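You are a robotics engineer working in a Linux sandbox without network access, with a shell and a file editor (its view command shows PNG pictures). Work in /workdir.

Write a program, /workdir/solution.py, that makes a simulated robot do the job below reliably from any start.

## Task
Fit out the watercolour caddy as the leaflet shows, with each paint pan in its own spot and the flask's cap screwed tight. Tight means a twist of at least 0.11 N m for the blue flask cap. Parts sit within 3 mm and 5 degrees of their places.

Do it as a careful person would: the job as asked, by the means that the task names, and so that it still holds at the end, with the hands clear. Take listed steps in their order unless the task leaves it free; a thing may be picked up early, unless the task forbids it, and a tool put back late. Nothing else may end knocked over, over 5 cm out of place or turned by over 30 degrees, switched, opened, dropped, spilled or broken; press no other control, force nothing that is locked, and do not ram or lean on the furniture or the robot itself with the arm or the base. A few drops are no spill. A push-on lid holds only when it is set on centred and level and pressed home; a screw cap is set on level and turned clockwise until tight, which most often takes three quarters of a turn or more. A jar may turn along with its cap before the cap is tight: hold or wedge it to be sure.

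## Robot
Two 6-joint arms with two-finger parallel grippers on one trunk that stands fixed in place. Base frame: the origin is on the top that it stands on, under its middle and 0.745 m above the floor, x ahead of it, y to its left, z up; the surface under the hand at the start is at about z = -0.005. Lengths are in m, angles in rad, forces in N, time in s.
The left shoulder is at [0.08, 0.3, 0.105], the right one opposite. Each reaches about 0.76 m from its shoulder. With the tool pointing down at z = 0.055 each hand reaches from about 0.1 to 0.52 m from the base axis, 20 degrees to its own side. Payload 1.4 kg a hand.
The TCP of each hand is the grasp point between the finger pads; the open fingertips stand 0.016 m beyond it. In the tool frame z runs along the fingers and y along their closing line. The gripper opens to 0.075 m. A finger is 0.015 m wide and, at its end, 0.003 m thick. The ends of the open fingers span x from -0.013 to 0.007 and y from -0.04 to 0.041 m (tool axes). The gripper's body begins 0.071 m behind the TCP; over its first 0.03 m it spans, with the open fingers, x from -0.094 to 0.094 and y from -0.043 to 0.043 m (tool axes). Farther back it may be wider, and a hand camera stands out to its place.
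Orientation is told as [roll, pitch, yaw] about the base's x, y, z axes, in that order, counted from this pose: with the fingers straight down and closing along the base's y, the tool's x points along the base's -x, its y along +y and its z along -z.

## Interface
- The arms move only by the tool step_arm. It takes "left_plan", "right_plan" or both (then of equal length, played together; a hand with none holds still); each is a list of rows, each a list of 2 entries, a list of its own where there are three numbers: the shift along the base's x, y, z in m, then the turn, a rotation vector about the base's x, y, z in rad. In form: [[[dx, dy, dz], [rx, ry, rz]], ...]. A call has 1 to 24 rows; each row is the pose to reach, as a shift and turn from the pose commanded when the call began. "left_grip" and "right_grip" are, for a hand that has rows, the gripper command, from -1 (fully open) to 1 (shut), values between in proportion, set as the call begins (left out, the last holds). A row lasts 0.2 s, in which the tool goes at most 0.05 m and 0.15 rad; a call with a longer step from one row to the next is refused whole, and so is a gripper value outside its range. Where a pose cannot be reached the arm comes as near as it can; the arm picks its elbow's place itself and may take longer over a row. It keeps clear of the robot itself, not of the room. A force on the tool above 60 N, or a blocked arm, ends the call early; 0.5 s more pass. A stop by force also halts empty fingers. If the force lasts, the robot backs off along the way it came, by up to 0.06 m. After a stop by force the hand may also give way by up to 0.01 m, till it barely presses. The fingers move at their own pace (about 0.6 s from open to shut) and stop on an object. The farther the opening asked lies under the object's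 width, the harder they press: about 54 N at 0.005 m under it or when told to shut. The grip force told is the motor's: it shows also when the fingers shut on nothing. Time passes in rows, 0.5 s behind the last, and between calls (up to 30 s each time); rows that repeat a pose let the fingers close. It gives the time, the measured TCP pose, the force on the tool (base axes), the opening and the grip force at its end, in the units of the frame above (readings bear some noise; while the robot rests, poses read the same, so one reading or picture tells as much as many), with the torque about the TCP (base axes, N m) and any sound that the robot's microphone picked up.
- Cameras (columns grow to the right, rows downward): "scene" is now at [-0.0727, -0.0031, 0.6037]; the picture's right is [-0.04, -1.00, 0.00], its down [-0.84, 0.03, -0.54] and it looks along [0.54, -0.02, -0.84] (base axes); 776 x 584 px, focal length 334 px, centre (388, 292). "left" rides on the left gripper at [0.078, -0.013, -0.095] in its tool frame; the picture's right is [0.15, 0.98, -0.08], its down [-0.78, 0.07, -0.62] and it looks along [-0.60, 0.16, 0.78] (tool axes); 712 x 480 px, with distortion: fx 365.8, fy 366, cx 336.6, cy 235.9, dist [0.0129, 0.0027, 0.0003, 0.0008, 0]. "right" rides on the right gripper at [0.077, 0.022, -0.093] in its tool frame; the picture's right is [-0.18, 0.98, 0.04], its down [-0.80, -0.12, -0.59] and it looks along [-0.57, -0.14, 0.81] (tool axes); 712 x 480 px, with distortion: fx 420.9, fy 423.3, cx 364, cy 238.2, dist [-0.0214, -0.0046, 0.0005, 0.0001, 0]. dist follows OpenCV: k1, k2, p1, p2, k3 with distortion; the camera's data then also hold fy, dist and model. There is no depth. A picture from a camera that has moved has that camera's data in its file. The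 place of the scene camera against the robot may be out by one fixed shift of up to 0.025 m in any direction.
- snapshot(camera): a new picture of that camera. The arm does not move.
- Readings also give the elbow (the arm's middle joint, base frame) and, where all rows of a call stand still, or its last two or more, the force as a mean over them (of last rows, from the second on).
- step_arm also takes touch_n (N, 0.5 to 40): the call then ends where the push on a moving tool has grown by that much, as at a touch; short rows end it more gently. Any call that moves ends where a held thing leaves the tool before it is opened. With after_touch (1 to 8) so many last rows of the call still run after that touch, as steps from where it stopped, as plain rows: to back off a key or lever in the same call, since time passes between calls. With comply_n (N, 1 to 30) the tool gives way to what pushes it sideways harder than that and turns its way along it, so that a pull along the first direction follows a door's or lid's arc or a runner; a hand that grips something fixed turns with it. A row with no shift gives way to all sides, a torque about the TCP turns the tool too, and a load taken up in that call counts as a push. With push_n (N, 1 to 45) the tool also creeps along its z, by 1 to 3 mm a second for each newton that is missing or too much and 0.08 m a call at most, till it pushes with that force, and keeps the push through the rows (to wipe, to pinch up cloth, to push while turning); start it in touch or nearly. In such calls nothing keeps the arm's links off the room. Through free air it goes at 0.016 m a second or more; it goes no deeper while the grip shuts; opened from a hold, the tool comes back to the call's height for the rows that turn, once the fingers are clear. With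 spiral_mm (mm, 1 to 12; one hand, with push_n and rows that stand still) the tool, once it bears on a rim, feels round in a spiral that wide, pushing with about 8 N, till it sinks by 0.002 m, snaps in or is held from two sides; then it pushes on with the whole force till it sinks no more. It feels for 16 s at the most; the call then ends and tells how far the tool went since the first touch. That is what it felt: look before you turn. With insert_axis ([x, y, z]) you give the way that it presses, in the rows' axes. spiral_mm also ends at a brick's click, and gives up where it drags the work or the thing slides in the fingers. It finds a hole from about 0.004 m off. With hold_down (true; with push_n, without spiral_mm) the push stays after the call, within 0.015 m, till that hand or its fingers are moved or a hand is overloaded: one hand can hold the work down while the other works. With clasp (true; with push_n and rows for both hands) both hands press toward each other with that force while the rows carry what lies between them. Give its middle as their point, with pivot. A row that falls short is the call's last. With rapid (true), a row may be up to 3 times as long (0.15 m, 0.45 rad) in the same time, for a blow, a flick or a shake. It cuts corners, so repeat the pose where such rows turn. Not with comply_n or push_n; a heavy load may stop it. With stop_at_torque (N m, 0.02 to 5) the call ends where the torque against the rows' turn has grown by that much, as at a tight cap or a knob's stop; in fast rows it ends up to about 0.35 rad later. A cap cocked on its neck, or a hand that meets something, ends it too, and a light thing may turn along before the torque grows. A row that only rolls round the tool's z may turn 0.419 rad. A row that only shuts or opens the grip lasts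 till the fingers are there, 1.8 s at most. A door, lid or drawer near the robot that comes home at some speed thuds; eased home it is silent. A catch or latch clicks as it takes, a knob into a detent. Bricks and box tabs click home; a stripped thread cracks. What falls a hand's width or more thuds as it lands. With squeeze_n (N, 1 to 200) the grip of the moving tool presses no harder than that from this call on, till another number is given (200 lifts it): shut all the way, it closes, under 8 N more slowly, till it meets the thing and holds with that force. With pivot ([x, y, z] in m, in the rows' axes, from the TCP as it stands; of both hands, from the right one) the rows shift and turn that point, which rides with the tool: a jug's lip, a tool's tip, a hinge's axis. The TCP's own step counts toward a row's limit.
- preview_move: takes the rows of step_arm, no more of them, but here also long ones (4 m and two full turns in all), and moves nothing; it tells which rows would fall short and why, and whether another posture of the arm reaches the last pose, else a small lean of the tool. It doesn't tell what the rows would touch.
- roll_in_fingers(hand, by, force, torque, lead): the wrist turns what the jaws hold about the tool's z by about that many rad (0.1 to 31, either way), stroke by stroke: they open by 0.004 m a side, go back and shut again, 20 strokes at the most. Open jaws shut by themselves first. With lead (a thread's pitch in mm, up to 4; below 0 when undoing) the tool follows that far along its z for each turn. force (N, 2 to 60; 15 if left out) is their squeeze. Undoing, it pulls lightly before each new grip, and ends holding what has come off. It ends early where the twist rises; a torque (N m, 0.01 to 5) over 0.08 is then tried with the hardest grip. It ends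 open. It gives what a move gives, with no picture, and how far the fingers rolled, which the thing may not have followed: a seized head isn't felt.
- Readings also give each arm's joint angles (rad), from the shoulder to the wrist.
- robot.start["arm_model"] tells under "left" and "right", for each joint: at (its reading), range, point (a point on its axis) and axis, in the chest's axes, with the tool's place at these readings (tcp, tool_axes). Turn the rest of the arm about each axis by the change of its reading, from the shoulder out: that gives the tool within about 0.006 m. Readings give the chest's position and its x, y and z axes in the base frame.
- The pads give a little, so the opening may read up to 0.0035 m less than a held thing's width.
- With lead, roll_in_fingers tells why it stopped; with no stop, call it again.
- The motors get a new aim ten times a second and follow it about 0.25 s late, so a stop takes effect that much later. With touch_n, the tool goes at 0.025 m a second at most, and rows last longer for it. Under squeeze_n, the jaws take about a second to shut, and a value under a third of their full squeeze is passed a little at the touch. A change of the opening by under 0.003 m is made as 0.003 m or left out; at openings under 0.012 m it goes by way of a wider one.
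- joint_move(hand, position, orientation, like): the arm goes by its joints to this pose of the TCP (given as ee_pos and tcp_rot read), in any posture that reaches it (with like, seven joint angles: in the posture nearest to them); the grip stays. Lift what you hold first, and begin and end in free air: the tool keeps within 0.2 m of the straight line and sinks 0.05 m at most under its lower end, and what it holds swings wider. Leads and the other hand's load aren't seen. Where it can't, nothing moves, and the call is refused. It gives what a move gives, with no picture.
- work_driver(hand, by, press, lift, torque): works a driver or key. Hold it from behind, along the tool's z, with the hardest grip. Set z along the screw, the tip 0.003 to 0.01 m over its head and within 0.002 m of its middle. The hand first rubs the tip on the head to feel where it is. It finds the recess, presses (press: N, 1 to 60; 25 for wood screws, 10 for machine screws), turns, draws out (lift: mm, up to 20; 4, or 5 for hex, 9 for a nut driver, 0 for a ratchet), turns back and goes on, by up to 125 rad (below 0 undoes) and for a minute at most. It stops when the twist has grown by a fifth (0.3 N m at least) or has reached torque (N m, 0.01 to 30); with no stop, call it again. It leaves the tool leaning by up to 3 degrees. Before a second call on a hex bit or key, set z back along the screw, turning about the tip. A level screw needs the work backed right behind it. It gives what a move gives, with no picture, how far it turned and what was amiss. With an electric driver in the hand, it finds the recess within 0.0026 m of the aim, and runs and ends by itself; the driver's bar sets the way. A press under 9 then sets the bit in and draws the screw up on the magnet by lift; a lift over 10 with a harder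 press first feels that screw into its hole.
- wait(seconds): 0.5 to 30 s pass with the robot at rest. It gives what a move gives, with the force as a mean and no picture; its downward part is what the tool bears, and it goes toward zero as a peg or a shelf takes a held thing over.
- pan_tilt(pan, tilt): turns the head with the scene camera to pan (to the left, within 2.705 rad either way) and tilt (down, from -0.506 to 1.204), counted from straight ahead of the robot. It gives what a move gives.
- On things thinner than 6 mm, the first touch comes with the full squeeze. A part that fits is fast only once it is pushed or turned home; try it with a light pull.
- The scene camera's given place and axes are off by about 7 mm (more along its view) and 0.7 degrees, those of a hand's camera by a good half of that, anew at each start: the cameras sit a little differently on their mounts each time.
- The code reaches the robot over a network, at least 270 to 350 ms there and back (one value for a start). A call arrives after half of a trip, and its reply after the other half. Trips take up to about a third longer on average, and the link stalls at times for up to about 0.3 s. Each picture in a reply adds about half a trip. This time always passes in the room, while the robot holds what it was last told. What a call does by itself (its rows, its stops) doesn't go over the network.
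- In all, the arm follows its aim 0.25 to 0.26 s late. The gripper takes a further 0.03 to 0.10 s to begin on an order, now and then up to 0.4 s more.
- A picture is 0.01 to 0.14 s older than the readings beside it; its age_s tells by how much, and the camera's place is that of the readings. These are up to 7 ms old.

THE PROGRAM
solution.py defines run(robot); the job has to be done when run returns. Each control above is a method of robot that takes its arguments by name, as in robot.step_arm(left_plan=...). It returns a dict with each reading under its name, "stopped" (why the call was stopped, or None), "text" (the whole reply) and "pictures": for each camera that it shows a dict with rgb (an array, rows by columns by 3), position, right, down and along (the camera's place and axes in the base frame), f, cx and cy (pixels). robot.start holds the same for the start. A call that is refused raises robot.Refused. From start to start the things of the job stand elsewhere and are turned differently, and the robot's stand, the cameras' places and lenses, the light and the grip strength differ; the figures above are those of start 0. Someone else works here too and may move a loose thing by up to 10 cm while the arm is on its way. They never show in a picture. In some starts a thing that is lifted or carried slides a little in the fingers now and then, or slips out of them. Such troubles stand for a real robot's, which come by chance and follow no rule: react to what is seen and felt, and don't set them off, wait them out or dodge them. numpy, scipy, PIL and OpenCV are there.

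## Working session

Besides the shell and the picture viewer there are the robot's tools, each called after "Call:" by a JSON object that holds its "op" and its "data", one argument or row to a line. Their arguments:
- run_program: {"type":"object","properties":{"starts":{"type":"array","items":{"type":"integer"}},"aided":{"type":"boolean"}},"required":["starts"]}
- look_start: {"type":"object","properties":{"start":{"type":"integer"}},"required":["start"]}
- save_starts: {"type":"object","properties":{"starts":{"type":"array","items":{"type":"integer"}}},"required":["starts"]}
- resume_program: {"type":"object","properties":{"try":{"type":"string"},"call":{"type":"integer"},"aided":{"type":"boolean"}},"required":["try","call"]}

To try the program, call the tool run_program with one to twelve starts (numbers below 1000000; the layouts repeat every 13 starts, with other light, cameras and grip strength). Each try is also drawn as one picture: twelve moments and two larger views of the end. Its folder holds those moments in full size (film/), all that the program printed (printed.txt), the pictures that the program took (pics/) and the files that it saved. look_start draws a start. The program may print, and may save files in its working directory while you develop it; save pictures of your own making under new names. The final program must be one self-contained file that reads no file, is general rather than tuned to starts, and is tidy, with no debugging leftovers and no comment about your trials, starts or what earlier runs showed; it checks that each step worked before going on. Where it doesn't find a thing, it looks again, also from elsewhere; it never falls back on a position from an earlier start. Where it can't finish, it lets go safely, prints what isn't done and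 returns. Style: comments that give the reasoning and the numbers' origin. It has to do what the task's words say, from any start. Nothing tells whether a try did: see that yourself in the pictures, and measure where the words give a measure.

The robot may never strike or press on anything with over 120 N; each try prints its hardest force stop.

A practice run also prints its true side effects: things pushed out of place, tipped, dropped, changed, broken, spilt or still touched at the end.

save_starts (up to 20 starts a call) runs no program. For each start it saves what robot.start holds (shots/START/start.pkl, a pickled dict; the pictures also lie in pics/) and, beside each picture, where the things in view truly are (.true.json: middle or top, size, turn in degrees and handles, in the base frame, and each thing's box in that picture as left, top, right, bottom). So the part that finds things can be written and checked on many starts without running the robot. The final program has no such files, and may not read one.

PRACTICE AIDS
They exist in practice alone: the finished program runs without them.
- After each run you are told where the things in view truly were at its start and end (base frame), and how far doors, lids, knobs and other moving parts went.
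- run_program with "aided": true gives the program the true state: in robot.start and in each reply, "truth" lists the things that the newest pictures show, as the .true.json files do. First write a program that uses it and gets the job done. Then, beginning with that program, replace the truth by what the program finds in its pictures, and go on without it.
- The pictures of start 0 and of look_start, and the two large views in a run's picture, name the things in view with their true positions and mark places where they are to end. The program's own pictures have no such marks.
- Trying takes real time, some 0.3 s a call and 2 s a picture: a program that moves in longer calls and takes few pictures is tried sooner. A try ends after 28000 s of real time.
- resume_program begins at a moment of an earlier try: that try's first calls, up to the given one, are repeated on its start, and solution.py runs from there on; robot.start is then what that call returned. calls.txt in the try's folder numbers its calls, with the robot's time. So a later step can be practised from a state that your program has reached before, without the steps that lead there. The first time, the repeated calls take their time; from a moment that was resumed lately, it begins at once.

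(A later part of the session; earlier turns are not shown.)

```bash
cd /workdir; cat src/g_find.py
```

```text
# ---------------------------------------------------------------- finding parts

# How well a calibrated arm knows the pose of a standing part: searched for, or seen before.
STANDING = trust((15, 15, 2), (0.7, 0.7, 20))
KNOWN = trust((4, 4, 2), (0.7, 0.7, 3))
NEARBY = offsets((np.arange(-9, 9.1, 1.5), np.arange(-9, 9.1, 1.5), 0), (0, 0, (-3, -1.5, 0, 1.5, 3)))
# Red, green and blue of each paint as a share of the pan's white shell, seen without glare.
PAINTS = {'yellow': (1.04, 0.95, 0.25), 'orange': (0.97, 0.58, 0.22), 'red': (0.91, 0.3, 0.26),
          'pink': (1.02, 0.69, 0.86), 'purple': (0.56, 0.36, 0.74), 'blue': (0.28, 0.4, 0.84),
          'teal': (0.26, 0.75, 0.76), 'green': (0.4, 0.67, 0.33), 'beige': (0.97, 0.84, 0.59),
          'brown': (0.59, 0.39, 0.31), 'grey': (0.71, 0.72, 0.76), 'black': (0.33, 0.32, 0.32)}
# How a part's top differs from what is round it (the brush's handle from its ferrule), as weights
# on log red, green and blue; and about half of the least difference that was measured.
COLOUR_MARKS = {'rack': ((-1, -1, -1), 0.7), 'cup': ((-1, -1, -1), 0.6), 'cap': ((-1, 0, 1), 0.2),
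                'eraser': ((1, -1, 0), 0.04), 'brush': ((1, -1, 0), 0.15)}
# The leaflet's foot is at least this far beyond the caddy's middle. It leans back by 30 degrees.
LEAFLET = 0.2
GAZE_RADIUS = 0.16


def gaze(camera):
    """The middle of what a hand camera shows of the board. The fingers fill its lower corners."""
    ray = camera[:3, :3] @ (0, -0.3, 1)
    return camera[:3, 3] - ray * camera[2, 3] / ray[2]


def candidates(view, kind, centre, half, count, yaws=None):
    """Rough poses at which a part's outline lies on picture edges, near `centre` and at its height."""
    cell = (2.5 if kind.box.max() > 0.1 else 1.5) * MM
    if yaws is None:
        # Between two yaws the ends move by about two cells.
        yaws = np.arange(0, min(kind.period, np.pi) or 1e-3, 4 * cell / kind.box[:2].max())
    plan = Plan(view, centre, half + kind.box[:2].max() * 0.6, centre[2] + kind.level, cell)
    poses = [upright((x, y, centre[2]), yaw) for score, x, y, yaw in plan.match(kind.outline, yaws, count, 12 * MM, half)
             if score > 0.22]
    if kind.period > np.pi:
        poses = [pose @ upright(Y * shift * MM, yaw) for pose in poses for yaw in (0, np.pi) for shift in (-4, 0, 4)]
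    return poses


def colour_at(view, points):
    """Median log colour at those of the points that show."""
    pixels = view.project(points)
    pixels = pixels[view.shows(pixels)]
    return np.log(np.median(view.colours(pixels), 0) + 10) if len(pixels) else np.full(3, np.nan)


def colour_fits(view, kind, pose):
    if kind.name not in COLOUR_MARKS:
        return True
    own = kind.sole() * 0.8 + Z * kind.level
    other = ring(NOWHERE, 1, 'foot')[:, :3] * (0.7 * kind.box + 12 * MM)
    if kind.name == 'brush':
        own, other = (grid([0], np.linspace(*span, 9), [6]) * kind.unit for span in ((-33, 20), (-58, -43)))
    weights, least = COLOUR_MARKS[kind.name]
    return (colour_at(view, carry(pose, own)) - colour_at(view, carry(pose, other))) @ weights > least


def paint_costs(colour):
    """How badly each paint explains a colour, given as a share of the shell's: -2 log likelihood.

    Brightness varies by 7 % and each channel by 0.03. Glare adds light of a less certain colour.
    """
    gain, glare = grid(np.linspace(0.75, 1.25, 21), np.linspace(0, 0.9, 19)).T[:, :, None, None]
    paints, spread = np.array(list(PAINTS.values())), 0.03 + 0.1 * glare
    miss = colour - gain * np.sqrt(paints ** 2 + glare ** 2 * (1 - paints ** 2))
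    costs = (((miss / spread) ** 2 + 2 * np.log(spread)).sum(2) + ((gain[..., 0] - 1) / 0.07) ** 2).min(0)
    return (costs - costs.min()).clip(0, 40)  # one odd picture must not outweigh all others


def merit(view, kind, fit):
    """How sure one picture makes it that the part is at the fitted pose, from 0 to 1."""
    return fit.quality * min(1, 0.3 + fit.seen) * (1 if colour_fits(view, kind, fit.pose) else 0.7)


def same_place(kind, a, b, shift, angle):
    turned = abs(wrapped(yaw_of(a) - yaw_of(b), kind.period)) if kind.period else 0
    return np.linalg.norm(a[:2, 3] - b[:2, 3]) < shift and turned < angle


class Thing:
    """A part, by what is known of it."""

    def __init__(self, kind, pose):
        self.kind, self.pose, self.name, self.seated = kind, pose, kind.name, False
        self.colours, self.doubtful = [], False  # a pan's paint_costs in each view, and whether they belie its name
        self.failures = []  # the arms and grips with which handling it went wrong

    def solids(self):
        return self.kind.solids(self.pose)

    def sample_colour(self, view, fit):
        if self.kind.name == 'pan' and fit.quality > 0.6 and fit.seen > 0.7:
            paint = colour_at(view, carry(fit.pose, self.kind.sole() * 0.65 + Z * self.kind.level))
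            shell = view.project(carry(fit.pose, rim(14.7 * Z, (30.9, 19.9), 1.5)[:, :3] * self.kind.unit))
            self.colours.append(paint_costs(np.exp(paint) / (np.percentile(view.colours(shell), 80, axis=0) + 10)))


class Workplace:
    """The map: where the caddy and the parts are."""

    def __init__(self, caddy, size):
        self.caddy = self.board = caddy
        self.leaflet = Solid(caddy @ frame((LEAFLET, -0.4, 0), turn(-Y * 60 * DEG)), np.array([0.6, 0.52, 0]))
        self.unit = size * MM
        self.kinds = {name: Kind(name, self.unit) for name in Kind.TABLE}
        self.things, self.area, self.eyes = [], None, []  # eyes: where the camera has searched from

    def seat(self, name):
        return self.caddy @ frame(SEATS[name] * self.unit)

    def caddy_solids(self):
        return [Solid(self.caddy @ frame(np.r_[centre, 0] * self.unit), np.array(size) * self.unit)
                for centre, size in CADDY_SOLIDS]

    def part_solids(self, *without):
        return [solid for thing in self.things if thing not in without for solid in thing.solids()]

    def solids_near(self, pose, reach, *without):
        return [solid for solid in [self.leaflet] + self.caddy_solids() + self.part_solids(*without)
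                if solid.distance(pose[None, :3, 3])[0] < reach]

    def spots(self):
        """Points all over the board beside and behind the caddy."""
        spots = carry(self.board, grid(np.arange(-0.09, 0.18, 0.05), np.arange(-0.8, 0.8, 0.05), [0]))
        return spots[(np.abs(spots[:, 1]) < 0.51) & (self.caddy_solids()[0].distance(spots) > 0.01)]

    def outline_area(self):
        """Note the part of the board that things stand on."""
        corners = grid((-105, 105), (-140, 140), [0]) * self.unit
        points = [carry(self.caddy, corners)] + [carry(thing.pose, thing.kind.sole()) for thing in self.things]
        self.area = cv2.convexHull(np.vstack(points)[:, :2].astype(np.float32))

    def missing(self):
        return [kind for kind in self.kinds.values() if sum(thing.kind is kind for thing in self.things) < kind.count]

    def has_room(self, kind, pose):
        """Whether a part could stand there, beside what is known and in front of the leaflet."""
        core = carry(pose, kind.sole() * 0.8 + Z * 5 * MM)
        return clearance(core, self.caddy_solids() + self.part_solids()) > -2 * MM and clearance(core, [self.leaflet]) > 5 * MM

    def guesses(self, view):
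        """(merit, kind, pose) of whatever looks like one of the missing parts in a view."""
        for kind in self.missing():
            # The brush lies on a rest.
            level = Z * (6.5 * self.unit if kind.name == 'brush' else 0)
            poses = candidates(view, kind, gaze(view.pose) + level, GAZE_RADIUS, 20)
            for pose in [pose for pose in poses if self.has_room(kind, pose)][:{'pan': 9, 'brush': 12}.get(kind.name, 3)]:
                fit = Fit(view, kind.edges, pose, STANDING + kind.steady)
                yield merit(view, kind, fit), kind, fit.pose

    def identify(self, views, guesses):
        """Enter those guesses in the map that hold in several views and take up free room."""
        tried = []
        for worth, kind, pose in sorted(guesses, key=lambda guess: -guess[0]):
            if worth < 0.5 or any(thing.kind is kind and same_place(kind, thing.pose, pose, 5 * MM, 8 * DEG)
                                  for _, thing in tried):
                continue
            thing, merits = Thing(kind, pose), [0.4, 0.4]
            for view in views:
                if view.shows(view.project(carry(pose, kind.outline[:, :3]))).mean() > 0.4:
                    fit = Fit(view, kind.edges, pose, KNOWN, reaches=(8, 5, 3, 2))
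                    merits.append(merit(view, kind, fit))
                    thing.sample_colour(view, fit)
            thing.merits = np.sort(merits[2:])[::-1]  #dbg
            tried.append((np.sort(merits)[-3:].mean(), thing))
        for worth, thing in sorted(tried, key=lambda entry: -entry[0]):
            free = self.has_room(thing.kind, thing.pose)
            if worth > 0.5 and free: note('guess', thing.name, worth, thing.merits[:6], 'free' * bool(free), 'TAKEN' * bool(free and worth > .62 and thing.kind in self.missing()), (carry(inverse(self.board), thing.pose[:3, 3]) * 1e3).round(1), round(yaw_of(thing.pose) / DEG))  #dbg
            if free and worth > 0.62 and thing.kind in self.missing():
                self.things.append(thing)
        self.name_pans()

    def name_pans(self):
        """Share out the colours that are not yet seated among the loose pans."""
        pans = [thing for thing in self.things if thing.colours and not thing.seated]
        seated = [thing.name for thing in self.things if thing.seated]
        free = [index for index, colour in enumerate(PAINTS) if f'{colour} pan' not in seated]
        costs = np.array([np.mean(pan.colours, 0)[free] for pan in pans]).reshape(len(pans), len(free))
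        for row, column in zip(*linear_sum_assignment(costs)):
            pans[row].name = f'{list(PAINTS)[free[column]]} pan'
            # The right paint's cost stays within 1 of the least; the next paint's is mostly over 10.
            pans[row].doubtful = costs[row, column] - costs[row].min() > 6
            pans[row].cost = costs[row, column], np.sort(np.r_[costs[row], 99])[:2]  #dbg

    def track(self, view, thing):
        """Correct a loose part's pose from a close view. Returns the fit."""
        fit = search(view, thing.kind.edges, thing.pose, KNOWN + thing.kind.steady, self.part_solids(thing), NEARBY)
        note('track', thing.name, fit.quality, fit.seen, (difference(thing.pose, fit.pose) * 1e3).round(1), 'z %.1f' % (fit.pose[2, 3] * 1e3))  #dbg
        if fit.quality > 0.5 and fit.seen > 0.3:
            thing.pose = upright(fit.pose[:3, 3], yaw_of(fit.pose))
            thing.sample_colour(view, fit)
        return fit

    def track_caddy(self, view):
        """The caddy's pose as this view shows it, by its own edges and those of the parts in it."""
        seated = [thing for thing in self.things if thing.seated]
        empty = [edges for name, edges in POCKET_EDGES.items() if all(thing.name != name for thing in seated)]
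        models = [(None, scaled(np.vstack([DECK_EDGES] + empty), self.unit))]
        for thing in seated:
            models.append((thing, moved(thing.kind.seated_edges, inverse(self.caddy) @ thing.pose)))
        edges = np.vstack([model[Trace(view, model, self.caddy, self.part_solids(owner)).index] for owner, model in models])
        fit = search(view, edges, self.caddy, trust((5, 5, 2.5), (0.8, 0.8, 3)), (), NEARBY)
        note('caddy', fit.quality, fit.count, (difference(self.caddy, fit.pose) * 1e3).round(1))  #dbg
        if fit.quality < 0.45 or fit.count < 30:
            raise Trouble('the caddy is not where it was')
        self.move_caddy(upright(fit.pose[:3, 3] * (1, 1, 0), yaw_of(fit.pose)))
        return fit.pose

    def sits(self, view, caddy, thing):
        """Whether a view with the caddy at that pose shows the part in its seat; None if it cannot tell.

        A part that is caught on its pocket's rim shows at least 2.8 mm off.
        """
        seat = caddy @ frame(SEATS[thing.name] * self.unit)
        fit = search(view, thing.kind.seated_edges, seat, trust((4, 4, 1), (1, 1, 3)), self.part_solids(thing), NEARBY)
        if fit.seen > 0.3:
            points = fit.trace.points
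            off = np.percentile(np.linalg.norm(carry(fit.pose, points) - carry(seat, points), axis=1), 80)
            note('SEATED', thing.name, fit.quality, fit.seen, 'off', off * 1e3, (untwist(inverse(seat) @ fit.pose) * 1e3).round(1), true_offset(JOB[0], thing.name))  #dbg
            return bool(fit.quality > 0.4 and off < (2.5 + 0.4 * thing.kind.play) * MM)

    def move_caddy(self, pose):
        for thing in self.things:
            if thing.seated:
                thing.pose = pose @ inverse(self.caddy) @ thing.pose
        self.caddy = pose
```

```bash
cd /workdir; cat src/h_plan.py; cat dev/x3.py dev/x6.py dev/dbg.py dev/build.py
```

```text
# ---------------------------------------------------------------- choosing how to take and set a part

# `tool` is the tool's pose in the part's frame, `width` what lies between the fingers.
Grip = namedtuple('Grip', 'tool width cost label')
# An arm holding a part at `pose`; `gap` is how far each open finger stands off the part there.
Stance = namedtuple('Stance', 'cost arm grip pose gap')
HOVER = 28 * MM  # the hand comes and goes straight over this height at least
TAKING_GAPS, LEAVING_GAPS = np.array([6, 4.5, 3, 2]) * MM, np.array([4, 2.5]) * MM


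def by_cost(options):
    return sorted(filter(None, options), key=lambda option: option[0])


def grips(kind):
    """Ways to hold a part across two opposite sides. A tool that leans about that line reaches elsewhere."""
    for quarter in range(round(kind.period / (90 * DEG)) or 1):
        width = kind.box[1 - quarter % 2]
        for lean in (0, 0.25, -0.25, 0.5, -0.5) if width < FULL_OPENING - 12 * MM else ():
            # The fingertips are 7 mm wide to either side; the lower corner keeps its height.
            tips = pointing(Z * (kind.tips + 7 * MM * abs(np.sin(lean))), quarter * 90 * DEG, lean)
            yield Grip(tips @ frame(-TIP * Z), width, 10 * lean ** 2, (quarter, lean))


def stance(arm, kind, poses, grip, solids, gaps):
    """The cheapest stance at any of the poses, or None.

    Room of 3 mm costs 1; so does a leeway of 0.06 rad, and an elbow within 0.7 rad of straight,
    where the arm misses its aim by 5 mm.
    """
    options = []
    for pose in poses if np.linalg.norm(poses[0][:3, 3] - arm.base()) < 0.6 else ():
        tool = pose @ grip.tool
        q = arm.solve(tool)
        above = None if q is None else arm.solve(nudged(tool, HOVER * Z), q)
        if above is not None:
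            # What the part stands in or on is always close under the fingertips; 5 mm higher it is not.
            room, gap = max((min(gap, clearance(carry(tool, hand_points(grip.width + 2 * gap)) + 5 * MM * Z, solids)), gap)
                            for gap in gaps)
            leeway = min(arm.leeway(q), arm.leeway(above))
            if room > 0.8 * MM:
                cost = grip.cost + (3 * MM / room) ** 2 + 0.06 / leeway + (0.7 / q[2]) ** 3
                options.append(Stance(cost, arm, grip, pose, gap))
    return min(options, key=lambda option: option.cost, default=None)


class Planner:
    """Plans the way of one part on the present map."""

    def __init__(self, workplace, arms, thing):
        self.map, self.arms, self.thing, self.kind = workplace, arms, thing, thing.kind

    def stance(self, arm, pose, grip, gaps, like=None):
        """The best stance for the part at this pose; with `like`, turned much as in that one."""
        grip = grip._replace(cost=grip.cost + self.thing.failures.count((arm.side, grip.label)))
        poses = [twin for twin in self.kind.twins(pose) if like is None or abs(yaw_of(inverse(like) @ twin)) < 20 * DEG]
        return poses and stance(arm, self.kind, poses, grip, self.map.solids_near(pose, 0.12, self.thing), gaps)

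    def free_places(self):
        """Poses with 20 mm of free board all round, first those that both arms reach best.

        They lie among the places where things first stood, for only there is surely board.
        """
        spots = [spot for spot in grid(np.arange(0.1, 0.5, 0.02), np.arange(-0.5, 0.5, 0.02), [0])
                 if cv2.pointPolygonTest(self.map.area, tuple(spot[:2]), True) > 0.02]
        solids = self.map.caddy_solids() + self.map.part_solids(self.thing)
        for spot in sorted(spots, key=lambda spot: max(np.linalg.norm(spot - arm.base()) for arm in self.arms)):
            for yaw in np.arange(0, self.kind.period or 1e-3, 15 * DEG) if clearance(spot[None], solids) > 0.02 else ():
                sole = carry(upright(spot, yaw), self.kind.sole())
                if clearance(sole, solids) > 0.02 and all(cv2.pointPolygonTest(self.map.area, tuple(point[:2]), False) > 0
                                                          for point in sole[[0, -1]]):
                    yield upright(spot, yaw)

    def stopover(self, arm, grip, onward=None):
        """A stance to put the part down on the board, where the stance `onward` can take over."""
        options = []
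        for pose in self.free_places():
            put = self.stance(arm, pose, grip, LEAVING_GAPS)
            take = put and (self.stance(onward.arm, pose, onward.grip, TAKING_GAPS) if onward else put)
            if take:
                options.append((put.cost + take.cost, put))
            if len(options) == 12:
                break
        return by_cost(options)[0][1] if options else None

    def route(self, seat):
        """Stances to take the part and to set it, and whether the second is the seat or a stopover."""
        takes, sets, direct = [], [], []
        for arm in self.arms:
            for grip in grips(self.kind):
                takes.append(self.stance(arm, self.thing.pose, grip, TAKING_GAPS))
                sets.append(self.stance(arm, seat, grip, LEAVING_GAPS))
                if takes[-1] and sets[-1]:
                    direct.append((takes[-1].cost + sets[-1].cost, takes[-1], sets[-1], True))
        # A stopover allows another arm and another grip at the seat, for the price of handling twice.
        relayed = [(take.cost + put.cost + 2.5, take, put, False) for take in by_cost(takes)[:2] for put in by_cost(sets)[:2]]
        for _, take, put, final in by_cost(direct + relayed):
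            put = put if final else self.stopover(take.arm, take.grip, put)
            if put:
                return take, put, final
        raise Trouble(f'no arm can take the {self.thing.name} to its seat')

    def stroke(self):
        """The longest clockwise row of stances, 0.1 rad apart, in which one arm can turn the part where it is."""
        solids, strokes = self.map.solids_near(self.thing.pose, 0.15, self.thing), []
        for arm in self.arms:
            position = self.thing.pose[:3, 3]
            for grip in grips(self.kind):
                row = []
                for roll in np.arange(1.9, -1.95, -0.1):
                    here = stance(arm, self.kind, [upright(position, arm.bearing(position) + roll)], grip, solids, [8 * MM])
                    row = row + [here] if here and here.cost < grip.cost + 2 else []
                    # More than half a turn at a time gains little, and an upright hand is worth some length.
                    strokes.append((np.mean([each.cost for each in row] or 9) - 0.1 * min(len(row), 30), row[-30:]))
        return by_cost(strokes)[0][1]
def run(robot):
    cv2.setNumThreads(1)
    job = Job(Counted(robot)); job.calibrate(); checkpoint(job, 'calib')
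    job.robot.pan_tilt(pan=2.0, tilt=0.0); job.robot.snapshot(camera='scene')
    job.survey(job.map.spots()); job.map.outline_area(); checkpoint(job, 'survey')
    if job.map.missing(): print('missing', [k.name for k in job.map.missing()])
    go(job, STEPS)
def go(job, steps):
    try:
        for name in steps:
            job.step(name); checkpoint(job, name)
        TAG[0] = 'final'
        print('bad', [t.name for t in job.inspect(job.map.things)])
    except Trouble as e:
        print('END', e); job.let_go()
    job.park(job.busy)
def run(robot):
    import os
    start = os.getcwd().split('start')[-1]; STAGES[0] = True
    job = resume(robot, '022_start' + start, 'near rack')
    job.robot.pan_tilt(pan=2.0, tilt=0.0); job.robot.snapshot(camera='scene')
    go(job, STEPS[2:])
import pickle, time as _time, sys as _sys
np.set_printoptions(precision=3, suppress=True, linewidth=220)
_LOG = None; _CALLS = [0]; _STORE = []
def note(*a):
    global _LOG
    if _LOG is None: _LOG = open('notes.txt', 'w') if 'runs' in __import__('os').getcwd() else _sys.stdout
    print(f'[{_CALLS[0]}]', *[round(x, 3) if isinstance(x, float) else x for x in a], file=_LOG, flush=True)
def store(*a):
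    with open('store.pkl', 'ab') as f: pickle.dump((_CALLS[0],) + a, f)
class Counted:
    def __init__(s, r): s.r = r; s.start = r.start; s.Refused = r.Refused; s.last = r.start; s.truth = r.start.get('truth')
    def __getattr__(s, n):
        def f(**kw):
            r = getattr(s.r, n)(**kw); _CALLS[0] += 1; s.last = r if n != 'snapshot' else s.last
            if n == 'snapshot': _PIC[0] = r['pictures'][kw['camera']]
            if n == 'snapshot' and r.get('truth'): s.truth = r['truth']
            for l in r['text'].split('\n'):
                if n != 'snapshot' and not l.startswith(('left_', 'right_', 'time_s', 'chest', 'head pan', 'left joints allow', 'right joints allow')) and l.strip(): note('TEXT', l)
            return r
        return f
_PIC = [None]
def packed():
    return {k: (cv2.imencode('.jpg', np.asarray(v), [1, 96, cv2.IMWRITE_JPEG_SAMPLING_FACTOR, cv2.IMWRITE_JPEG_SAMPLING_FACTOR_444])[1] if k == 'rgb' else v) for k, v in _PIC[0].items()}
TAG = ['']; JOB = [None]
def checkpoint(job, name):
    keep = job.robot; job.robot = None
    for a in job.arms: a.robot = None; a.sample_view.image = None
    def plain(o):
        if isinstance(o, (Job, Arm, Workplace, Thing, View, Solid)): return {'__c': type(o).__name__, **{k: plain(v) for k, v in o.__dict__.items()}}
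        if isinstance(o, Kind): return {'__k': o.name}
        if isinstance(o, Grip): return {"__g": tuple(o)}
        if isinstance(o, list): return [plain(v) for v in o]
        if isinstance(o, dict): return {k: plain(v) for k, v in o.items()}
        return o
    store('check', name, plain(job)); note('CHECKPOINT', name, 'cpu %.0f' % _time.process_time(), 't %.0f' % keep.last['time_s'])
    job.robot = keep
    for a in job.arms: a.robot = keep
def revive(state, robot):
    kinds = {n: Kind(n, state['map']['unit']) for n in Kind.TABLE}
    def back(o):
        if isinstance(o, dict) and '__k' in o: return kinds[o['__k']]
        if isinstance(o, dict) and '__c' in o:
            r = object.__new__(globals()[o['__c']]); r.__dict__.update({k: back(v) for k, v in o.items() if k != '__c'}); return r
        if isinstance(o, dict) and "__g" in o: return Grip(*(o["__g"] + (0,))[:4])
        if isinstance(o, list): return [back(v) for v in o]
        if isinstance(o, dict): return {k: back(v) for k, v in o.items()}
        return o
    job = back(state); job.robot = robot; JOB[0] = job
    for a in job.arms: a.robot = robot
    if job.busy: job.busy = [a for a in job.arms if a.side == job.busy.side][0]
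    for t in job.map.things: t.colours = [paint_costs(np.exp(c[1] - c[2])) if isinstance(c, tuple) else c for c in t.colours]
    for k in ("load", "target"):
        if getattr(job, k, None) and job.map.things: setattr(job, k, min(job.map.things, key=lambda t: np.abs(t.pose - getattr(job, k).pose).sum()))
    return job
def true_offset(job, name):
    T = (job.robot and job.robot.truth) or (); c = [t for t in T if 'caddy' in t['name']]
    key = {'far': 'rack', 'near': 'rack', 'flask': 'water flask'}.get(name.split()[0], name.replace(' pan', ' paint pan'))
    if not c: return None
    c = c[0]; C = upright((*c['centre'][:2], c['foot_top_z'][0]), np.radians(c['yaw'] + 90))
    o = [(((carry(inverse(C), (*t['centre'][:2], t['foot_top_z'][0] if name != 'brush' else t['centre'][2] - 6 * job.map.unit)) - SEATS[name] * job.map.unit) * 1e3).round(1), t['tilt']) for t in T if key in t['name']]
    return ('TRUE', *min(o, key=lambda e: np.linalg.norm(e[0]))) if o else None
def resume(robot, run, name, nth=0):
    its = []
    with open(f'/workdir/runs/{run}/store.pkl', 'rb') as f:
        while True:
            try: it = pickle.load(f)
            except EOFError: break
            if it[1] == 'check' and it[2] == name: its.append(it)
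    _CALLS[0] = its[nth][0]; cv2.setNumThreads(1)
    return revive(its[nth][3], Counted(robot))
def truths(job, *keys):
    return [(t['name'], t['centre'], t.get('yaw'), t.get('tilt'), t.get('foot_top_z'), t.get('size')) for t in job.robot.truth or () if any(k in t['name'] for k in keys)]
STAGES = [False]
def stage(job, seat, corner, tag, snap=True):
    arm = job.busy; name = TAG[0].split(' ', 1)[1]
    P = arm.tool() @ job.held; R = job.map.caddy[:3, :3]
    est = (carry(P, Z * job.load.kind.box[2] / 2) - seat[:3, 3]) @ R; est[2] = (carry(inverse(seat) @ P, job.load.kind.sole())[:, 2]).min()
    if snap and STAGES[0]: arm.snapshot()
    note('STAGE', name, arm.side, job.grip.label, corner, tag, (est * 1e3).round(1), true_offset(job, name) if STAGES[0] or not snap else '', arm.force)
import sys,glob,re
parts=[open(f).read().strip('\n') for f in sorted(glob.glob('/workdir/src/*.py'))]
text='\n\n\n'.join(parts)+'\n'
if sys.argv[1:]==['final']:
    text=''.join(l for l in text.splitlines(True) if not l.rstrip().endswith('#dbg'))
else:
    text+='\n\n'+open('/workdir/dev/dbg.py').read()+''.join('\n\n'+open(f).read() for f in sys.argv[1:])
compile(text,'solution.py','exec'); open('/workdir/solution.py','w').write(text); print(len(text.splitlines()),'lines')
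```

```bash
cd /workdir; cat src/d_parts.py; cat src/e_arm.py
```

```text
# ---------------------------------------------------------------- the hand (mm, tool axes)
# Measured on the fingers' outlines in the hand cameras' pictures; `out` is the distance outward
# from a finger's inner face.

def finger_edges(opening):
    edges = []
    for side in (1, -1):
        at = lambda x, out, z: np.array([x, side * (opening / MM / 2 + out), z])
        inward = -side * Y
        edges += [edge(at(6.8, 3.2, 14), at(7.0, 7.1, -8.4), X, X, inward),
                  edge(at(7.0, 8.5, -13.4), at(7.1, 18.3, -37.1), X, X, inward),
                  edge(at(6.8, 1.0, 16), at(6.8, 1.9, 16), X, X, -Z, step=0.45),
                  edge(at(4.2, 0, 16), at(-3.8, 0, 16), inward, inward, -Z, step=2),
                  edge(at(-8.6, 0.1, 13.4), at(-49.7, 2.1, -35), inward, inward, -inward, step=5)]
    return scaled(np.vstack(edges), MM)


def finger_section(side, opening, z, count=2):
    """Points round a finger at height z of the tool."""
    heights = (-55, -40, -11, 16)
    xs = np.linspace(np.interp(z, heights, (-66, -54, -29.4, -6.4)), 7, count)
    outs = np.interp(z, heights, (2, 2, 1, 0)), np.interp(z, heights, (24, 19.5, 7.6, 2.9))
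    return np.array([(x, side * (opening / MM / 2 + out), z) for x in xs for out in outs]) * MM


def hide_hand(view, tool, opening):
    for side in (1, -1):
        for heights in ((16, -11), (-11, -40, -55)):
            view.hide(view.project(carry(tool, np.vstack([finger_section(side, opening, z) for z in heights]))), 4)
    rail = np.array([(x, y, z) for x in (-90, 22) for y in (-65, 65) for z in (-55, -80)]) * MM
    view.hide(view.project(carry(tool, rail)), 4)


@lru_cache(64)
def hand_points(opening):
    """Points on the fingers, on their rail and under the gripper's body and camera."""
    fingers = [finger_section(side, opening, z, 4 + (16 - z) // 7)
               for side in (1, -1) for z in (16, 11, 6, 0, -7, -15, -24, -34, -45)]
    rail = grid(np.linspace(-66, 22, 7), np.linspace(-60, 60, 9), [-55])
    body = grid(np.linspace(-94, 100, 12), np.linspace(-43, 43, 6), [-71])
    return np.vstack(fingers + [rail * MM, body * MM])


# ---------------------------------------------------------------- the things (mm at size 1)
# Measured by fitting edges in pictures from many sides. At one start all things are larger or
# smaller by the same factor. A thing's origin is the middle of its foot. The caddy's x points away
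# from the robot, its y to the left.

DECK = 20  # height of the caddy's top face
# Middle, size and depth of the caddy's pockets.
POCKETS = {'far rack': ((72.1, 44.9), (41.2, 161.3), 6), 'near rack': ((15.05, 44.9), (41.2, 161.3), 6),
           'dish': ((-45.95, 84.9), (41.3, 77.4), 6), 'eraser': ((-45.9, -5.2), (27.2, 41.0), 6),
           'flask': ((66.0, -95.3), (35.0, 35.0), 12), 'cup': ((-18.0, -95.25), None, 10)}
POCKET_EDGES = {name: rim((*centre, DECK), size, 5) if size else ring((*centre, DECK), 22.57, 'hollow')
                for name, (centre, size, _) in POCKETS.items()}
DECK_EDGES = np.vstack([edge(a, b, Z, Z, step=6) for a, b, _ in sides((0, 0, DECK), (210, 280), 2)])
CADDY_EDGES = np.vstack([DECK_EDGES, *POCKET_EDGES.values()])
# Middle and box of the caddy's body, its two brass cradles and the brush's two end stops.
CADDY_SOLIDS = [((0, 0), (210, 280, DECK)), ((-91, 50), (20, 8, DECK + 13)), ((-91, -30), (20, 8, DECK + 13)),
                ((-91, 94), (20, 3, DECK + 14)), ((-91, -94), (20, 3, DECK + 14))]
CELL_PITCH, CELL_DEPTH = 26.04, 6.0
BRUSH_PROFILE = [(-90, 0.6), (-80, 4.2), (-70, 5.8), (-63, 5.2), (-40, 5.7), (66, 5.5), (90, 2.7)]

# What the leaflet shows: the pans of each rack from left to right, and the order of the steps.
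PANS = {'far rack': ('yellow', 'orange', 'red', 'pink', 'purple', 'blue'),
        'near rack': ('teal', 'green', 'beige', 'brown', 'grey', 'black')}
STEPS = [*PANS, *(f'{colour} pan' for row in PANS.values() for colour in row),
         'flask', 'cap', 'eraser', 'dish', 'cup', 'brush']
# Where each part's foot belongs in the caddy. All lie along its axes, the brush's hairs to the right.
SEATS = {name: np.array([*centre, DECK - depth]) for name, (centre, _, depth) in POCKETS.items()}
SEATS.update({f'{colour} pan': SEATS[rack] + (0, (2.5 - cell) * CELL_PITCH, 16 - CELL_DEPTH)
              for rack, row in PANS.items() for cell, colour in enumerate(row)})
SEATS.update(cap=SEATS['flask'] + 51.3 * Z, brush=np.array([-91, 0, DECK + 4.0]))


def part_edges(name):
    """A part's edge model, and the height of those of its edges that it is searched by."""
    if name == 'rack':
        cells = [rim((0, (cell - 2.5) * CELL_PITCH, 15.5), (33, 21.8), 4) for cell in range(6)]
        return np.vstack([block((39.6, 160), 15.5, 4)] + cells), 15.5
    if name == 'pan':
        # The paint stands 1 mm proud. Beside it, the shell's upper edge shows only on the outline.
        near = [edge(a, b, out, out, -out, step=2.7) for a, b, out in sides(14.6 * Z, (29.6, 18.5), 1)]
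        far = [edge(a, b, Z, out, rounded=True, step=2.7) for a, b, out in sides(15.7 * Z, (29.3, 18.2), 1)]
        return np.vstack([block((32, 21), 14.6, 2.7, True)] + near + far), 15
    if name == 'eraser':
        return block((24.3, 39), 17.4, 2.7), 17.4
    if name == 'dish':
        return np.vstack([block((40, 76), 17.4, 2.7)] + [ring((0, y, 17.3), 15.5, 'hollow') for y in (-18, 18)]), 17.4
    if name == 'cap':
        return np.vstack([ring(16.4 * Z, 12.6, 'top'), ring(NOWHERE, 12.9, 'foot'),
                          mantle([(2, 12.75), (14, 12.75)])]), 16.4
    if name == 'cup':
        # Its shiny wall mirrors the board and hardly shows against it, so it has few samples.
        return np.vstack([ring(37.7 * Z, 21.9, 'top', 40), ring(37.7 * Z, 18.8, 'hollow', 48),
                          ring(NOWHERE, 21, 'foot', 16), mantle([(8, 21.9), (35, 21.9)], step=4.5)]), 37.7
    if name == 'flask':
        # Its shoulder is rounded, so the near edges show farther inward than the far ones.
        corners = [mantle([(14, 2.5), (48, 2.5)], turn(Z * first) @ (14.1, 14.1, 0), first, np.pi / 2, 4)
                   for first in np.arange(4) * np.pi / 2]
        far = [edge(a, b, Z, out, rounded=True, step=2.2) for a, b, out in sides(50.1 * Z, (32.5, 32.5), 2.5)]
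        near = [edge(a, b, out, out, -Z, step=2.2) for a, b, out in sides(50.1 * Z, (31, 31), 2.5)]
        foot = [edge(a, b, out, out, step=5) for a, b, out in sides(NOWHERE, (32, 32), 2.5)]
        neck = [ring(63.9 * Z, 4.9, 'top', 20), mantle([(57, 5.95), (62, 5.95)], step=2)]
        return np.vstack(corners + far + near + foot + neck), 50.1
    bands = [ring(height * Z, radius, 'foot', 20) for height, radius in ((-63, 5.2), (-40, 5.7), (90, 2.7))]
    return moved(np.vstack([mantle(BRUSH_PROFILE)] + bands), frame(6 * Z, turn(-X * np.pi / 2))), 6


class Kind:
    """A sort of part, in metres at this start's size."""

    # Box, degrees after which it looks the same (0 if round), depth of its seat, and height of
    # the fingertips over its foot: they must stay above the seat's rim.
    TABLE = {'rack': ((40, 160, 16), 180, 6, 9.0), 'pan': ((32, 21, 15.5), 180, CELL_DEPTH, 8.5),
             'flask': ((34, 34, 51), 90, 12, 20), 'cap': ((26, 26, 17), 0, 12.6, 5.0),
             'eraser': ((26, 40, 18), 180, 6, 9.5), 'dish': ((40, 76, 18), 180, 6, 9.5),
             'cup': ((44, 44, 38), 0, 10, 16), 'brush': ((12, 180, 12), 360, 9, 0.5)}

    def __init__(self, name, unit):
        box, period, depth, tips = self.TABLE[name]
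        self.name, self.unit, self.count = name, unit, sum(step.split()[-1] == name for step in STEPS)
        self.box, self.period, self.depth, self.tips = np.array(box) * unit, period * DEG, depth * unit, tips * unit
        edges, level = part_edges(name)
        flat = (np.abs(edges[:, 2] - level) < 0.9) & (np.abs(edges[:, 5]) < 0.1)
        self.edges, self.outline, self.level = scaled(edges, unit), scaled(edges[flat], unit), level * unit
        self.seated_edges = self.edges if name in ('cap', 'brush') else self.edges[edges[:, 2] > depth + 1]
        # The brush has 2.5 mm of play at either end. It is too thin for a picture to tell its height and slope.
        self.play, self.steady = (2.5, trust((99, 99, 0.3), (0.3, 0.3, 99))) if name == 'brush' else (0, 0)

    def solids(self, pose):
        neck = [Solid(pose, np.array([13, 13, 64]) * self.unit, True)] if self.name == 'flask' else []
        return [Solid(pose, self.box, not self.period)] + neck

    def twins(self, pose):
        """All poses in which the part looks as it does in this one."""
        return [pose @ upright(NOWHERE, yaw) for yaw in np.arange(0, 6.28, self.period or 15 * DEG)]

    def sole(self):
        """Points spread over its foot."""
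        points = grid(*(np.linspace(-side / 2, side / 2, int(side / 0.008) + 2) for side in self.box[:2]), [0])
        return points if self.period else points[np.linalg.norm(points, axis=1) < 0.55 * self.box[0]]
# ---------------------------------------------------------------- one arm
# The world frame is nearly the base frame, but with z = 0 on the board and tied to the caddy as
# first seen. Each arm learns its own errors against that frame. Paths are lists of joint angles.

JOINTS = [0, 1, 3, 4, 5, 6]  # the third of the seven readings is a dummy
# A joint rests this far behind its command, the shoulder the more the farther it reaches (per m),
# and the link this much farther behind the motor. All were measured in small moves to and fro.
FRICTION = np.array([6.3, 2.0, 9.0, 10.0, 10.5, 7.5]) / 1000
FRICTION_BY_REACH = np.array([0, 33, 0, 0, 0, 0]) / 1000
BACKLASH = np.array([2.3, 0.6, 0.0, 1.4, 1.8, 1.0]) / 1000
# An arm's errors, typical value and spread: shift of the base (3), offsets of the joints (6),
# their sag per metre of the hand's lever (6), and shift of the TCP on the hand (3).
TYPICAL_ERRORS = np.r_[np.zeros(9), 0, 0.015, 0.04, 0.1, 0.02, 0, np.zeros(3)]
ERROR_SPREAD = np.r_[[0.02] * 3, 0.03, 0.02, 0.025, [0.045] * 3, 1e-4, 0.015, 0.03, 0.03, 0.03, 1e-4, [0.0015] * 3]
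HAND_CENTRE = np.array([-35, 0, -85]) * MM
HAND_CORNERS = np.vstack([grid([115], (-25, 0, 25), [-95]), grid((22, -17, -55, -94), (-65, 0, 65), [-55])]) * MM
FULL_OPENING = 75 * MM
TIP = 16 * MM  # from the TCP to the fingertips
DOWN = np.diag([-1.0, 1.0, -1.0])


def pointing(position, yaw, lean=0.0, side=0.0):
    """Tool pose with the fingers down, the camera facing along `yaw`, leant ahead and sideways."""
    return frame(position, turn(Z * yaw) @ turn(-Y * lean) @ turn(X * side) @ DOWN)


class Arm:
    def __init__(self, robot, side):
        self.robot, self.side = robot, side
        model, chest = robot.start['arm_model'][side], np.array(robot.start['chest position'])
        self.rest = np.array(model['at'])[JOINTS]
        # The margin to the joints' ends leaves room for the friction's lead.
        self.low, self.high = (np.array(model['range'])[JOINTS] + (0.03, -0.03)).T
        self.points, axes = np.array(model['point'])[JOINTS] + chest, np.array(model['axis'])[JOINTS]
        self.axes = axes / np.linalg.norm(axes, axis=1, keepdims=True)
        self.rest_tool = from_axes(chest + model['tcp'], model['tool_axes'])
        self.screws = np.zeros((6, 4, 4))
        self.screws[:, :3, :3] = np.cross(np.eye(3), self.axes[:, None])
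        self.screws[:, :3, 3] = np.cross(self.points, self.axes)
        self.errors = TYPICAL_ERRORS.copy()
        self.sample_view = View(robot.start['pictures'][side])
        self.mount = inverse(self.rest_tool) @ self.sample_view.pose
        hide_hand(self.sample_view, self.rest_tool, FULL_OPENING)
        self.sense = np.zeros(6)  # the way each joint last moved, from -1 to 1
        self.aim, self.aim_known = self.rest_tool, False  # the command that rows are counted from
        self.read(robot.start)

    def read(self, reply):
        self.motors = np.array(reply[self.side + '_joint angles'])[JOINTS]
        self.q = self.motors - BACKLASH * self.sense
        self.opening = reply[self.side + '_opening']
        self.force, self.moment = np.array(reply[self.side + '_wrist_force']), np.array(reply[self.side + '_moment'])

    def chain(self, q):
        """Tool pose and Jacobian as the robot itself reckons them."""
        angles = (q - self.rest)[:, None, None]
        links = np.eye(4) + np.sin(angles) * self.screws + (1 - np.cos(angles)) * (self.screws @ self.screws)
        for i in range(1, 6):
            links[i] = links[i - 1] @ links[i]
        tool = links[5] @ self.rest_tool
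        axes = np.einsum('ijk,ik->ij', links[:, :3, :3], self.axes)
        points = np.einsum('ijk,ik->ij', links[:, :3, :3], self.points) + links[:, :3, 3]
        return tool, np.vstack([np.cross(axes, tool[:3, 3] - points).T, axes.T])

    def true_chain(self, q):
        """Tool pose and Jacobian in the world, with the arm's errors taken into account."""
        shift, offsets, sags, tcp = np.split(self.errors, [3, 9, 15])
        tool, jacobian = self.chain(q + offsets)
        centre = tool[:3, :3] @ HAND_CENTRE
        sag = jacobian @ (-sags * (jacobian[2] + jacobian[3] * centre[1] - jacobian[4] * centre[0]))
        return nudged(tool, shift + sag[:3] + tool[:3, :3] @ tcp, sag[3:]), jacobian

    def tool(self, q=None):
        return self.true_chain(self.q if q is None else q)[0]

    def base(self):
        return (self.points[0] + self.errors[:3]) * (1, 1, 0)

    def bearing(self, position):
        offset = position - self.base()
        return np.arctan2(offset[1], offset[0])

    def leeway(self, q):
        """How far a posture is from the joints' ends, or, at 0.1 m to the radian, from the arm's own foot.

        By preview_move, the robot keeps the hand 0.06 m from the foot's axis, and 0.08 m on its left.
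        """
        corners = (carry(self.chain(q)[0], HAND_CORNERS) - self.points[0]).T
        room = np.hypot(corners[0], corners[1] - corners[1].clip(0, 0.02)).min() - 0.06
        return min((q - self.low).min(), (self.high - q).min(), room / 0.1)

    def solve(self, pose, near=None):
        """Joint angles for a tool pose, or None."""
        if near is None:
            bearing = self.bearing(carry(pose, HAND_CENTRE))
            near = np.array([-bearing, 0.4, 1.6, 1.1, np.pi / 2, wrapped(yaw_of(pose @ frame(rotation=DOWN)) - bearing)])
        q = np.array(near, float)
        for _ in range(15):
            tool, jacobian = self.true_chain(q)
            miss = difference(tool, pose)
            if np.abs(miss).max() < 3e-5:
                return q if self.leeway(q) > 0 else None
            step = np.linalg.solve(jacobian.T @ jacobian + 1e-6 * np.eye(6), jacobian.T @ miss)
            q += step * min(1, 0.5 / np.abs(step).max())
        return None

    def raised(self, q, rise):
        """Joint angles with the TCP that much higher, the tool leaning as little as the reach needs."""
        pose = nudged(self.tool(q), Z * max(rise, 0))
        return least_squares(lambda angles: difference(self.tool(angles), pose) * (50, 50, 50, 1, 1, 1),
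                             np.clip(q, self.low, self.high), bounds=(self.low, self.high), max_nfev=12).x

    def through(self, poses):
        """Joint angles for a row of poses that begins near the present one."""
        path = [self.q]
        for pose in poses:
            path.append(self.solve(pose, path[-1]))
            if path[-1] is None:
                raise Trouble(f'the {self.side} arm cannot reach there')
        return path[1:]

    def rows(self, corners, stride):
        """Rows from the present angles through the corners, ending gently so that no joint overshoots."""
        corners = np.array([self.q] + list(corners))
        lengths = [0.0]
        for a, b in zip(corners, corners[1:]):
            motion = self.chain((a + b) / 2)[1] @ (b - a)
            # A row may hold 0.05 m or 0.15 rad, hence the third.
            lengths.append(max(np.linalg.norm(motion[:3]), np.linalg.norm(motion[3:]) / 3, 1e-6))
        along = np.cumsum(lengths)
        marks = [0.0]
        while marks[-1] < along[-1]:
            left = along[-1] - marks[-1]
            step = min(stride, 0.012 + marks[-1], 0.002 + 0.6 * left)
            marks.append(min(marks[-1] + step, along[along > marks[-1]][0]))
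        return np.array([np.interp(marks[1:], along, joint) for joint in corners.T]).T

    def lose_aim(self):
        self.aim, self.aim_known = self.chain(self.motors)[0], False

    def send(self, poses, opening=None, **options):
        if opening is not None:
            options[self.side + '_grip'] = float(np.clip(1 - 2 * opening / FULL_OPENING, -1, 1))
        plan = [difference(self.aim, pose).reshape(2, 3).tolist() for pose in poses]
        try:
            reply = self.robot.step_arm(**{self.side + '_plan': plan}, **options)
        except self.robot.Refused as reason:
            raise Trouble(f'a move of the {self.side} arm was refused: {reason}')
        self.read(reply)
        self.aim = poses[-1]
        if reply['stopped'] or 'out of reach' in reply['text']:
            note('STOP', self.side, reply['stopped'])  #dbg
            self.lose_aim()
        if reply['stopped'] or np.linalg.norm((self.chain(self.motors)[0] - poses[-1])[:3, 3]) > 30 * MM:
            raise Trouble(f"the {self.side} arm was stopped: {reply['stopped'] or 'it fell short'}")

    def relax(self, opening, **options):
        """Stop pushing on anything, and set the fingers."""
        self.send([self.chain(self.motors)[0]])
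        self.send([self.aim], opening, **options)  # only a row that stands still waits for the fingers
        note('grip', self.side, 'w %.1f' % (self.opening * 1e3), self.force, self.moment)  #dbg

    def play(self, rows, free=True, **options):
        """Play rows of joint angles, leading each joint by its friction while it moves.

        After a move through free air, what is left of the error corrects the command.
        """
        start, goal, lead, commands = self.q, rows[-1], np.zeros(6), []
        for before, q in zip([start, *rows], [*rows, goal]):
            self.sense, lead = np.clip((self.sense, lead) + (q - before) / 0.002, -1, 1)
            reach = np.linalg.norm((self.chain(q)[0][:3, 3] - self.points[0])[:2])
            commands.append(q + BACKLASH * self.sense + lead * (FRICTION + FRICTION_BY_REACH * reach))
        poses = [self.aim]
        for command in commands + [goal + BACKLASH * self.sense]:
            last, pose = poses[-1], self.chain(command)[0]
            step = difference(last, pose)
            parts = int(max(np.linalg.norm(step[:3]) / 0.048, np.linalg.norm(step[3:]) / 0.145)) + 1
            poses += [blend(last, pose, (part + 1) / parts) for part in range(parts)]
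        for chunk in np.array_split(poses[1:], (len(poses) + 22) // 24):
            self.send(chunk, **options)
        miss = self.q - goal
        note('play', self.side, len(poses), free, (miss * 1e3).round(1), (difference(self.tool(goal), self.tool()) * 1e3).round(1), self.force, 'w %.1f' % (self.opening * 1e3))  #dbg
        if free:
            # A joint that was hardly driven may rest anywhere within its friction, which tells nothing.
            driven = (np.abs(lead) == 1) & (np.abs(goal - start) > 0.03)
            within = np.clip(miss, -0.02, 0.02)
            shift = self.chain(self.q)[1] @ (miss - within + driven * within * (0.25 if self.aim_known else 1.0))
            self.aim, self.aim_known = nudged(self.aim, shift[:3], shift[3:]), self.aim_known or driven.sum() > 3

    def move(self, corners, stride=0.04, **options):
        self.play(self.rows(corners, stride), **options)

    def settle(self, pose, **options):
        """Go to a nearby pose, and again if the joints' friction leaves more than their usual 1 mm."""
        for _ in range(3):
            self.move(self.through([pose]), 0.02, **options)
            miss = difference(pose, self.tool())
            if np.linalg.norm(miss[:3] * (1, 1, 0.6)) < 1.2 * MM and np.linalg.norm(miss[3:]) < 0.8 * DEG:
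                break

    def would_see(self, q, points):
        """Which of the points the camera would show past the open fingers."""
        in_camera = carry(inverse(self.tool(q) @ self.mount), points)
        return self.sample_view.shows(self.sample_view.pixels(in_camera)) & (in_camera[:, 2] > 0)

    def snapshot(self):
        view = View(self.robot.snapshot(camera=self.side)['pictures'][self.side])
        view.pose = self.tool() @ self.mount
        return view

    def look(self):
        view = self.snapshot()
        hide_hand(view, self.tool(), self.opening)
        store('view', self.side, TAG[0], view.pose, self.tool(), self.opening, self.robot.truth, packed())  #dbg
        return view
```

```bash
cd /workdir; sed -n 1,30p src/a_geom.py; grep -n "^def \|^class \|    def " src/a_geom.py src/b_edges.py src/c_view.py; sed -n 1,75p src/f_calib.py
```

```text
from collections import namedtuple
from copy import copy
from functools import lru_cache

import cv2
import numpy as np
from scipy.optimize import least_squares, linear_sum_assignment

MM = 0.001
DEG = np.pi / 180
X, Y, Z = np.eye(3)


class Trouble(Exception):
    """A step did not go as planned; the message says how."""


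# ---------------------------------------------------------------- poses (4 x 4 matrices)

def turn(vector):
    return cv2.Rodrigues(np.asarray(vector, float))[0]


def frame(position=(0, 0, 0), rotation=None):
    pose = np.eye(4)
    pose[:3, 3] = position
    if rotation is not None:
        pose[:3, :3] = rotation
    return pose

src/a_geom.py:14:class Trouble(Exception):
src/a_geom.py:20:def turn(vector):
src/a_geom.py:24:def frame(position=(0, 0, 0), rotation=None):
src/a_geom.py:32:def upright(position, yaw=0.0):
src/a_geom.py:36:def inverse(pose):
src/a_geom.py:40:def carry(pose, points):
src/a_geom.py:44:def twist(six):
src/a_geom.py:48:def untwist(pose):
src/a_geom.py:52:def difference(a, b):
src/a_geom.py:57:def nudged(pose, shift=(0, 0, 0), rotation=(0, 0, 0)):
src/a_geom.py:62:def blend(a, b, part):
src/a_geom.py:67:def yaw_of(pose):
src/a_geom.py:71:def tilt_of(pose):
src/a_geom.py:75:def wrapped(angle, period=2 * np.pi):
src/a_geom.py:79:def from_axes(position, axes):
src/a_geom.py:85:def trust(shift_mm, turn_deg):
src/a_geom.py:90:def grid(*axes):
src/a_geom.py:94:class Solid:
src/a_geom.py:97:    def __init__(self, pose, size, round_=False):
src/a_geom.py:100:    def top(self):
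src/a_geom.py:103:    def distance(self, points):
src/a_geom.py:110:    def hides(self, eye, points):
src/a_geom.py:118:def clearance(points, solids):
src/b_edges.py:9:def edge(a, b, face1, face2, dark=NOWHERE, rounded=False, step=3.0):
src/b_edges.py:17:def sides(centre, size, inset=0.0):
src/b_edges.py:25:def rim(centre, size, step=3.0):
src/b_edges.py:30:def block(size, height, step=3.0, rounded=False):
src/b_edges.py:42:def ring(centre, radius, kind, count=32):
src/b_edges.py:51:def mantle(profile, centre=NOWHERE, first=0.0, span=2 * np.pi, step=3.0):
src/b_edges.py:65:def moved(edges, pose):
src/b_edges.py:72:def scaled(edges, factor):
src/c_view.py:3:def orientation_field(image, valid, blur):
src/c_view.py:16:def doubled(normals):
src/c_view.py:20:class View:
src/c_view.py:23:    def __init__(self, picture):
src/c_view.py:32:    def pixels(self, points):
src/c_view.py:42:    def project(self, points):
src/c_view.py:45:    def shows(self, pixels):
src/c_view.py:50:    def colours(self, pixels):
src/c_view.py:56:    def hide(self, pixels, margin):
src/c_view.py:64:class Trace:
src/c_view.py:67:    def __init__(self, view, edges, pose, blockers=()):
src/c_view.py:85:    def snap(self, view, reach):
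src/c_view.py:103:class Fit:
src/c_view.py:111:    def __init__(self, view, edges, expected, prior, blockers=(), start=None, reaches=(6, 4, 2.5, 2)):
src/c_view.py:141:def likeliest(view, edges, poses, blur, count=1):
src/c_view.py:156:def offsets(shifts, turns):
src/c_view.py:161:def search(view, edges, expected, prior, blockers, around):
src/c_view.py:171:class Plan:
src/c_view.py:174:    def __init__(self, view, centre, half, height, cell):
src/c_view.py:183:    def match(self, edges, yaws, count, apart, within=1.0):
# ---------------------------------------------------------------- calibration

def spot_caddy(view):
    """Pose and size of the caddy in a picture of the scene camera, or None."""
    plan = Plan(view, (0.33, 0.0), np.array([0.33, 0.6]), DECK * MM, 3 * MM)
    places = [plan.match(scaled(CADDY_EDGES, size * MM), np.arange(-42, 43, 3) * DEG, 1, 0)[0] + (size,)
              for size in np.arange(0.9, 1.13, 0.05)]
    _, x, y, yaw, size = max(places)
    fit = Fit(view, scaled(CADDY_EDGES, size * MM), upright((x, y, 0), yaw), trust((10, 10, 5), (0.7, 0.7, 3)),
              reaches=(3, 2, 2))
    note('caddy in scene', np.round(max(places), 3), fit.quality, fit.seen)  #dbg
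    return (upright(fit.pose[:3, 3] * (1, 1, 0), yaw_of(fit.pose)), size) if fit.quality > 0.4 else None


# Roll, lean, sideways lean, height and greatest reach of the calibration views. They differ enough
# for each joint's error to show by itself; the fingers stay above the tallest part.
STANCES = [(0.2, 0.5, 0.0, 0.15, 0.27), (0.7, 0.1, 0.2, 0.11, 0.42), (1.6, -0.2, 0.0, 0.12, 0.45),
           (1.5, 0.25, -0.25, 0.11, 0.32), (0.4, 0.3, -0.2, 0.11, 0.45), (0.0, 0.1, 0.2, 0.13, 0.36),
           (-0.5, 0.3, 0.2, 0.11, 0.27), (-0.9, 0.0, -0.2, 0.11, 0.42), (-1.6, -0.2, 0.0, 0.12, 0.45),
           (-1.5, 0.25, 0.25, 0.13, 0.34)]


def calibration_postures(arm, caddy):
    """For each stance, the joint angles from which most of the caddy shows."""
    marks = carry(caddy, CADDY_EDGES[::5, :3] * MM)
    postures = []
    for roll, lean, side, height, reach in STANCES:
        choices = []
        for radius, bearing in grid(np.arange(reach, 0.17, -0.03), arm.bearing(caddy[:3, 3]) + np.arange(-0.6, 0.61, 0.1)):
            position = arm.base() + turn(Z * bearing) @ (radius, 0, height)
            q = arm.solve(pointing(position, bearing + roll, lean, side))
            if q is not None and -0.16 < carry(inverse(caddy), position)[0] < 0.09:
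                choices.append((arm.would_see(q, marks).mean() + radius, q))
        if choices:
            postures.append(max(choices, key=lambda choice: choice[0])[1])
    return postures


def find_mount(arm, views):
    """Where the camera sits on the hand. In the mean of the views only the fingers stay sharp."""
    mean = copy(views[0])
    mean.image, mean.pose = sum(view.image for view in views) / len(views), arm.mount
    edges = finger_edges(arm.opening)
    # The mount is told to about 4 mm and 0.3 degrees.
    shifts = grid(np.arange(-12, 12.1), np.arange(-12, 12.1), np.arange(-12, 12.1, 3)) @ arm.mount[:3, :3].T
    start = likeliest(mean, edges, np.array([frame(shift * MM) for shift in shifts]), 2.0)[0]
    fit = Fit(mean, edges, np.eye(4), trust(5, 0.25), start=start, reaches=(6, 5, 4, 3, 2, 2))
    note('mount', arm.side, (untwist(fit.pose) * 1e3).round(1), fit.quality)  #dbg
    if fit.quality < 0.6:
        raise Trouble(f'the {arm.side} camera does not show the fingers')
    return inverse(fit.pose) @ arm.mount


def find_caddy(view, edges, expected, blockers=()):
    """Fit the caddy in a hand's view that may be aimed wrongly by up to 10 degrees."""
    swings = grid(np.arange(-10, 10.1, 0.8), np.arange(-10, 10.1, 0.8), np.arange(-6, 6.1, 2)) * DEG
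    in_camera = inverse(view.pose) @ expected
    poses = np.array([view.pose @ frame(rotation=turn(swing)) @ in_camera for swing in swings])
    fits = [Fit(view, edges, expected, trust(30, 6), blockers, start, (10, 8, 5, 3, 2, 2))
            for start in likeliest(view, edges, poses, 3.0, 4)]
    return max(fits, key=lambda fit: fit.quality * fit.count)


def fit_errors(sightings, caddy):
    """Set the arms' errors from sightings (arm, angles, fit, camera pose) of the caddy.

    Returns by what factor the caddy is larger than fitted (and so was farther away), and how many
    standard deviations each sighting is off.
    """
    arms = list(dict.fromkeys(sighting[0] for sighting in sightings))
    rows = []
    for arm, q, fit, camera in sightings:
        seen = inverse(camera) @ fit.pose
        # Beside the fit's own error, the arm's model leaves 0.6 mm and 0.2 degrees at the tool.
        in_tool = arm.mount @ seen
```

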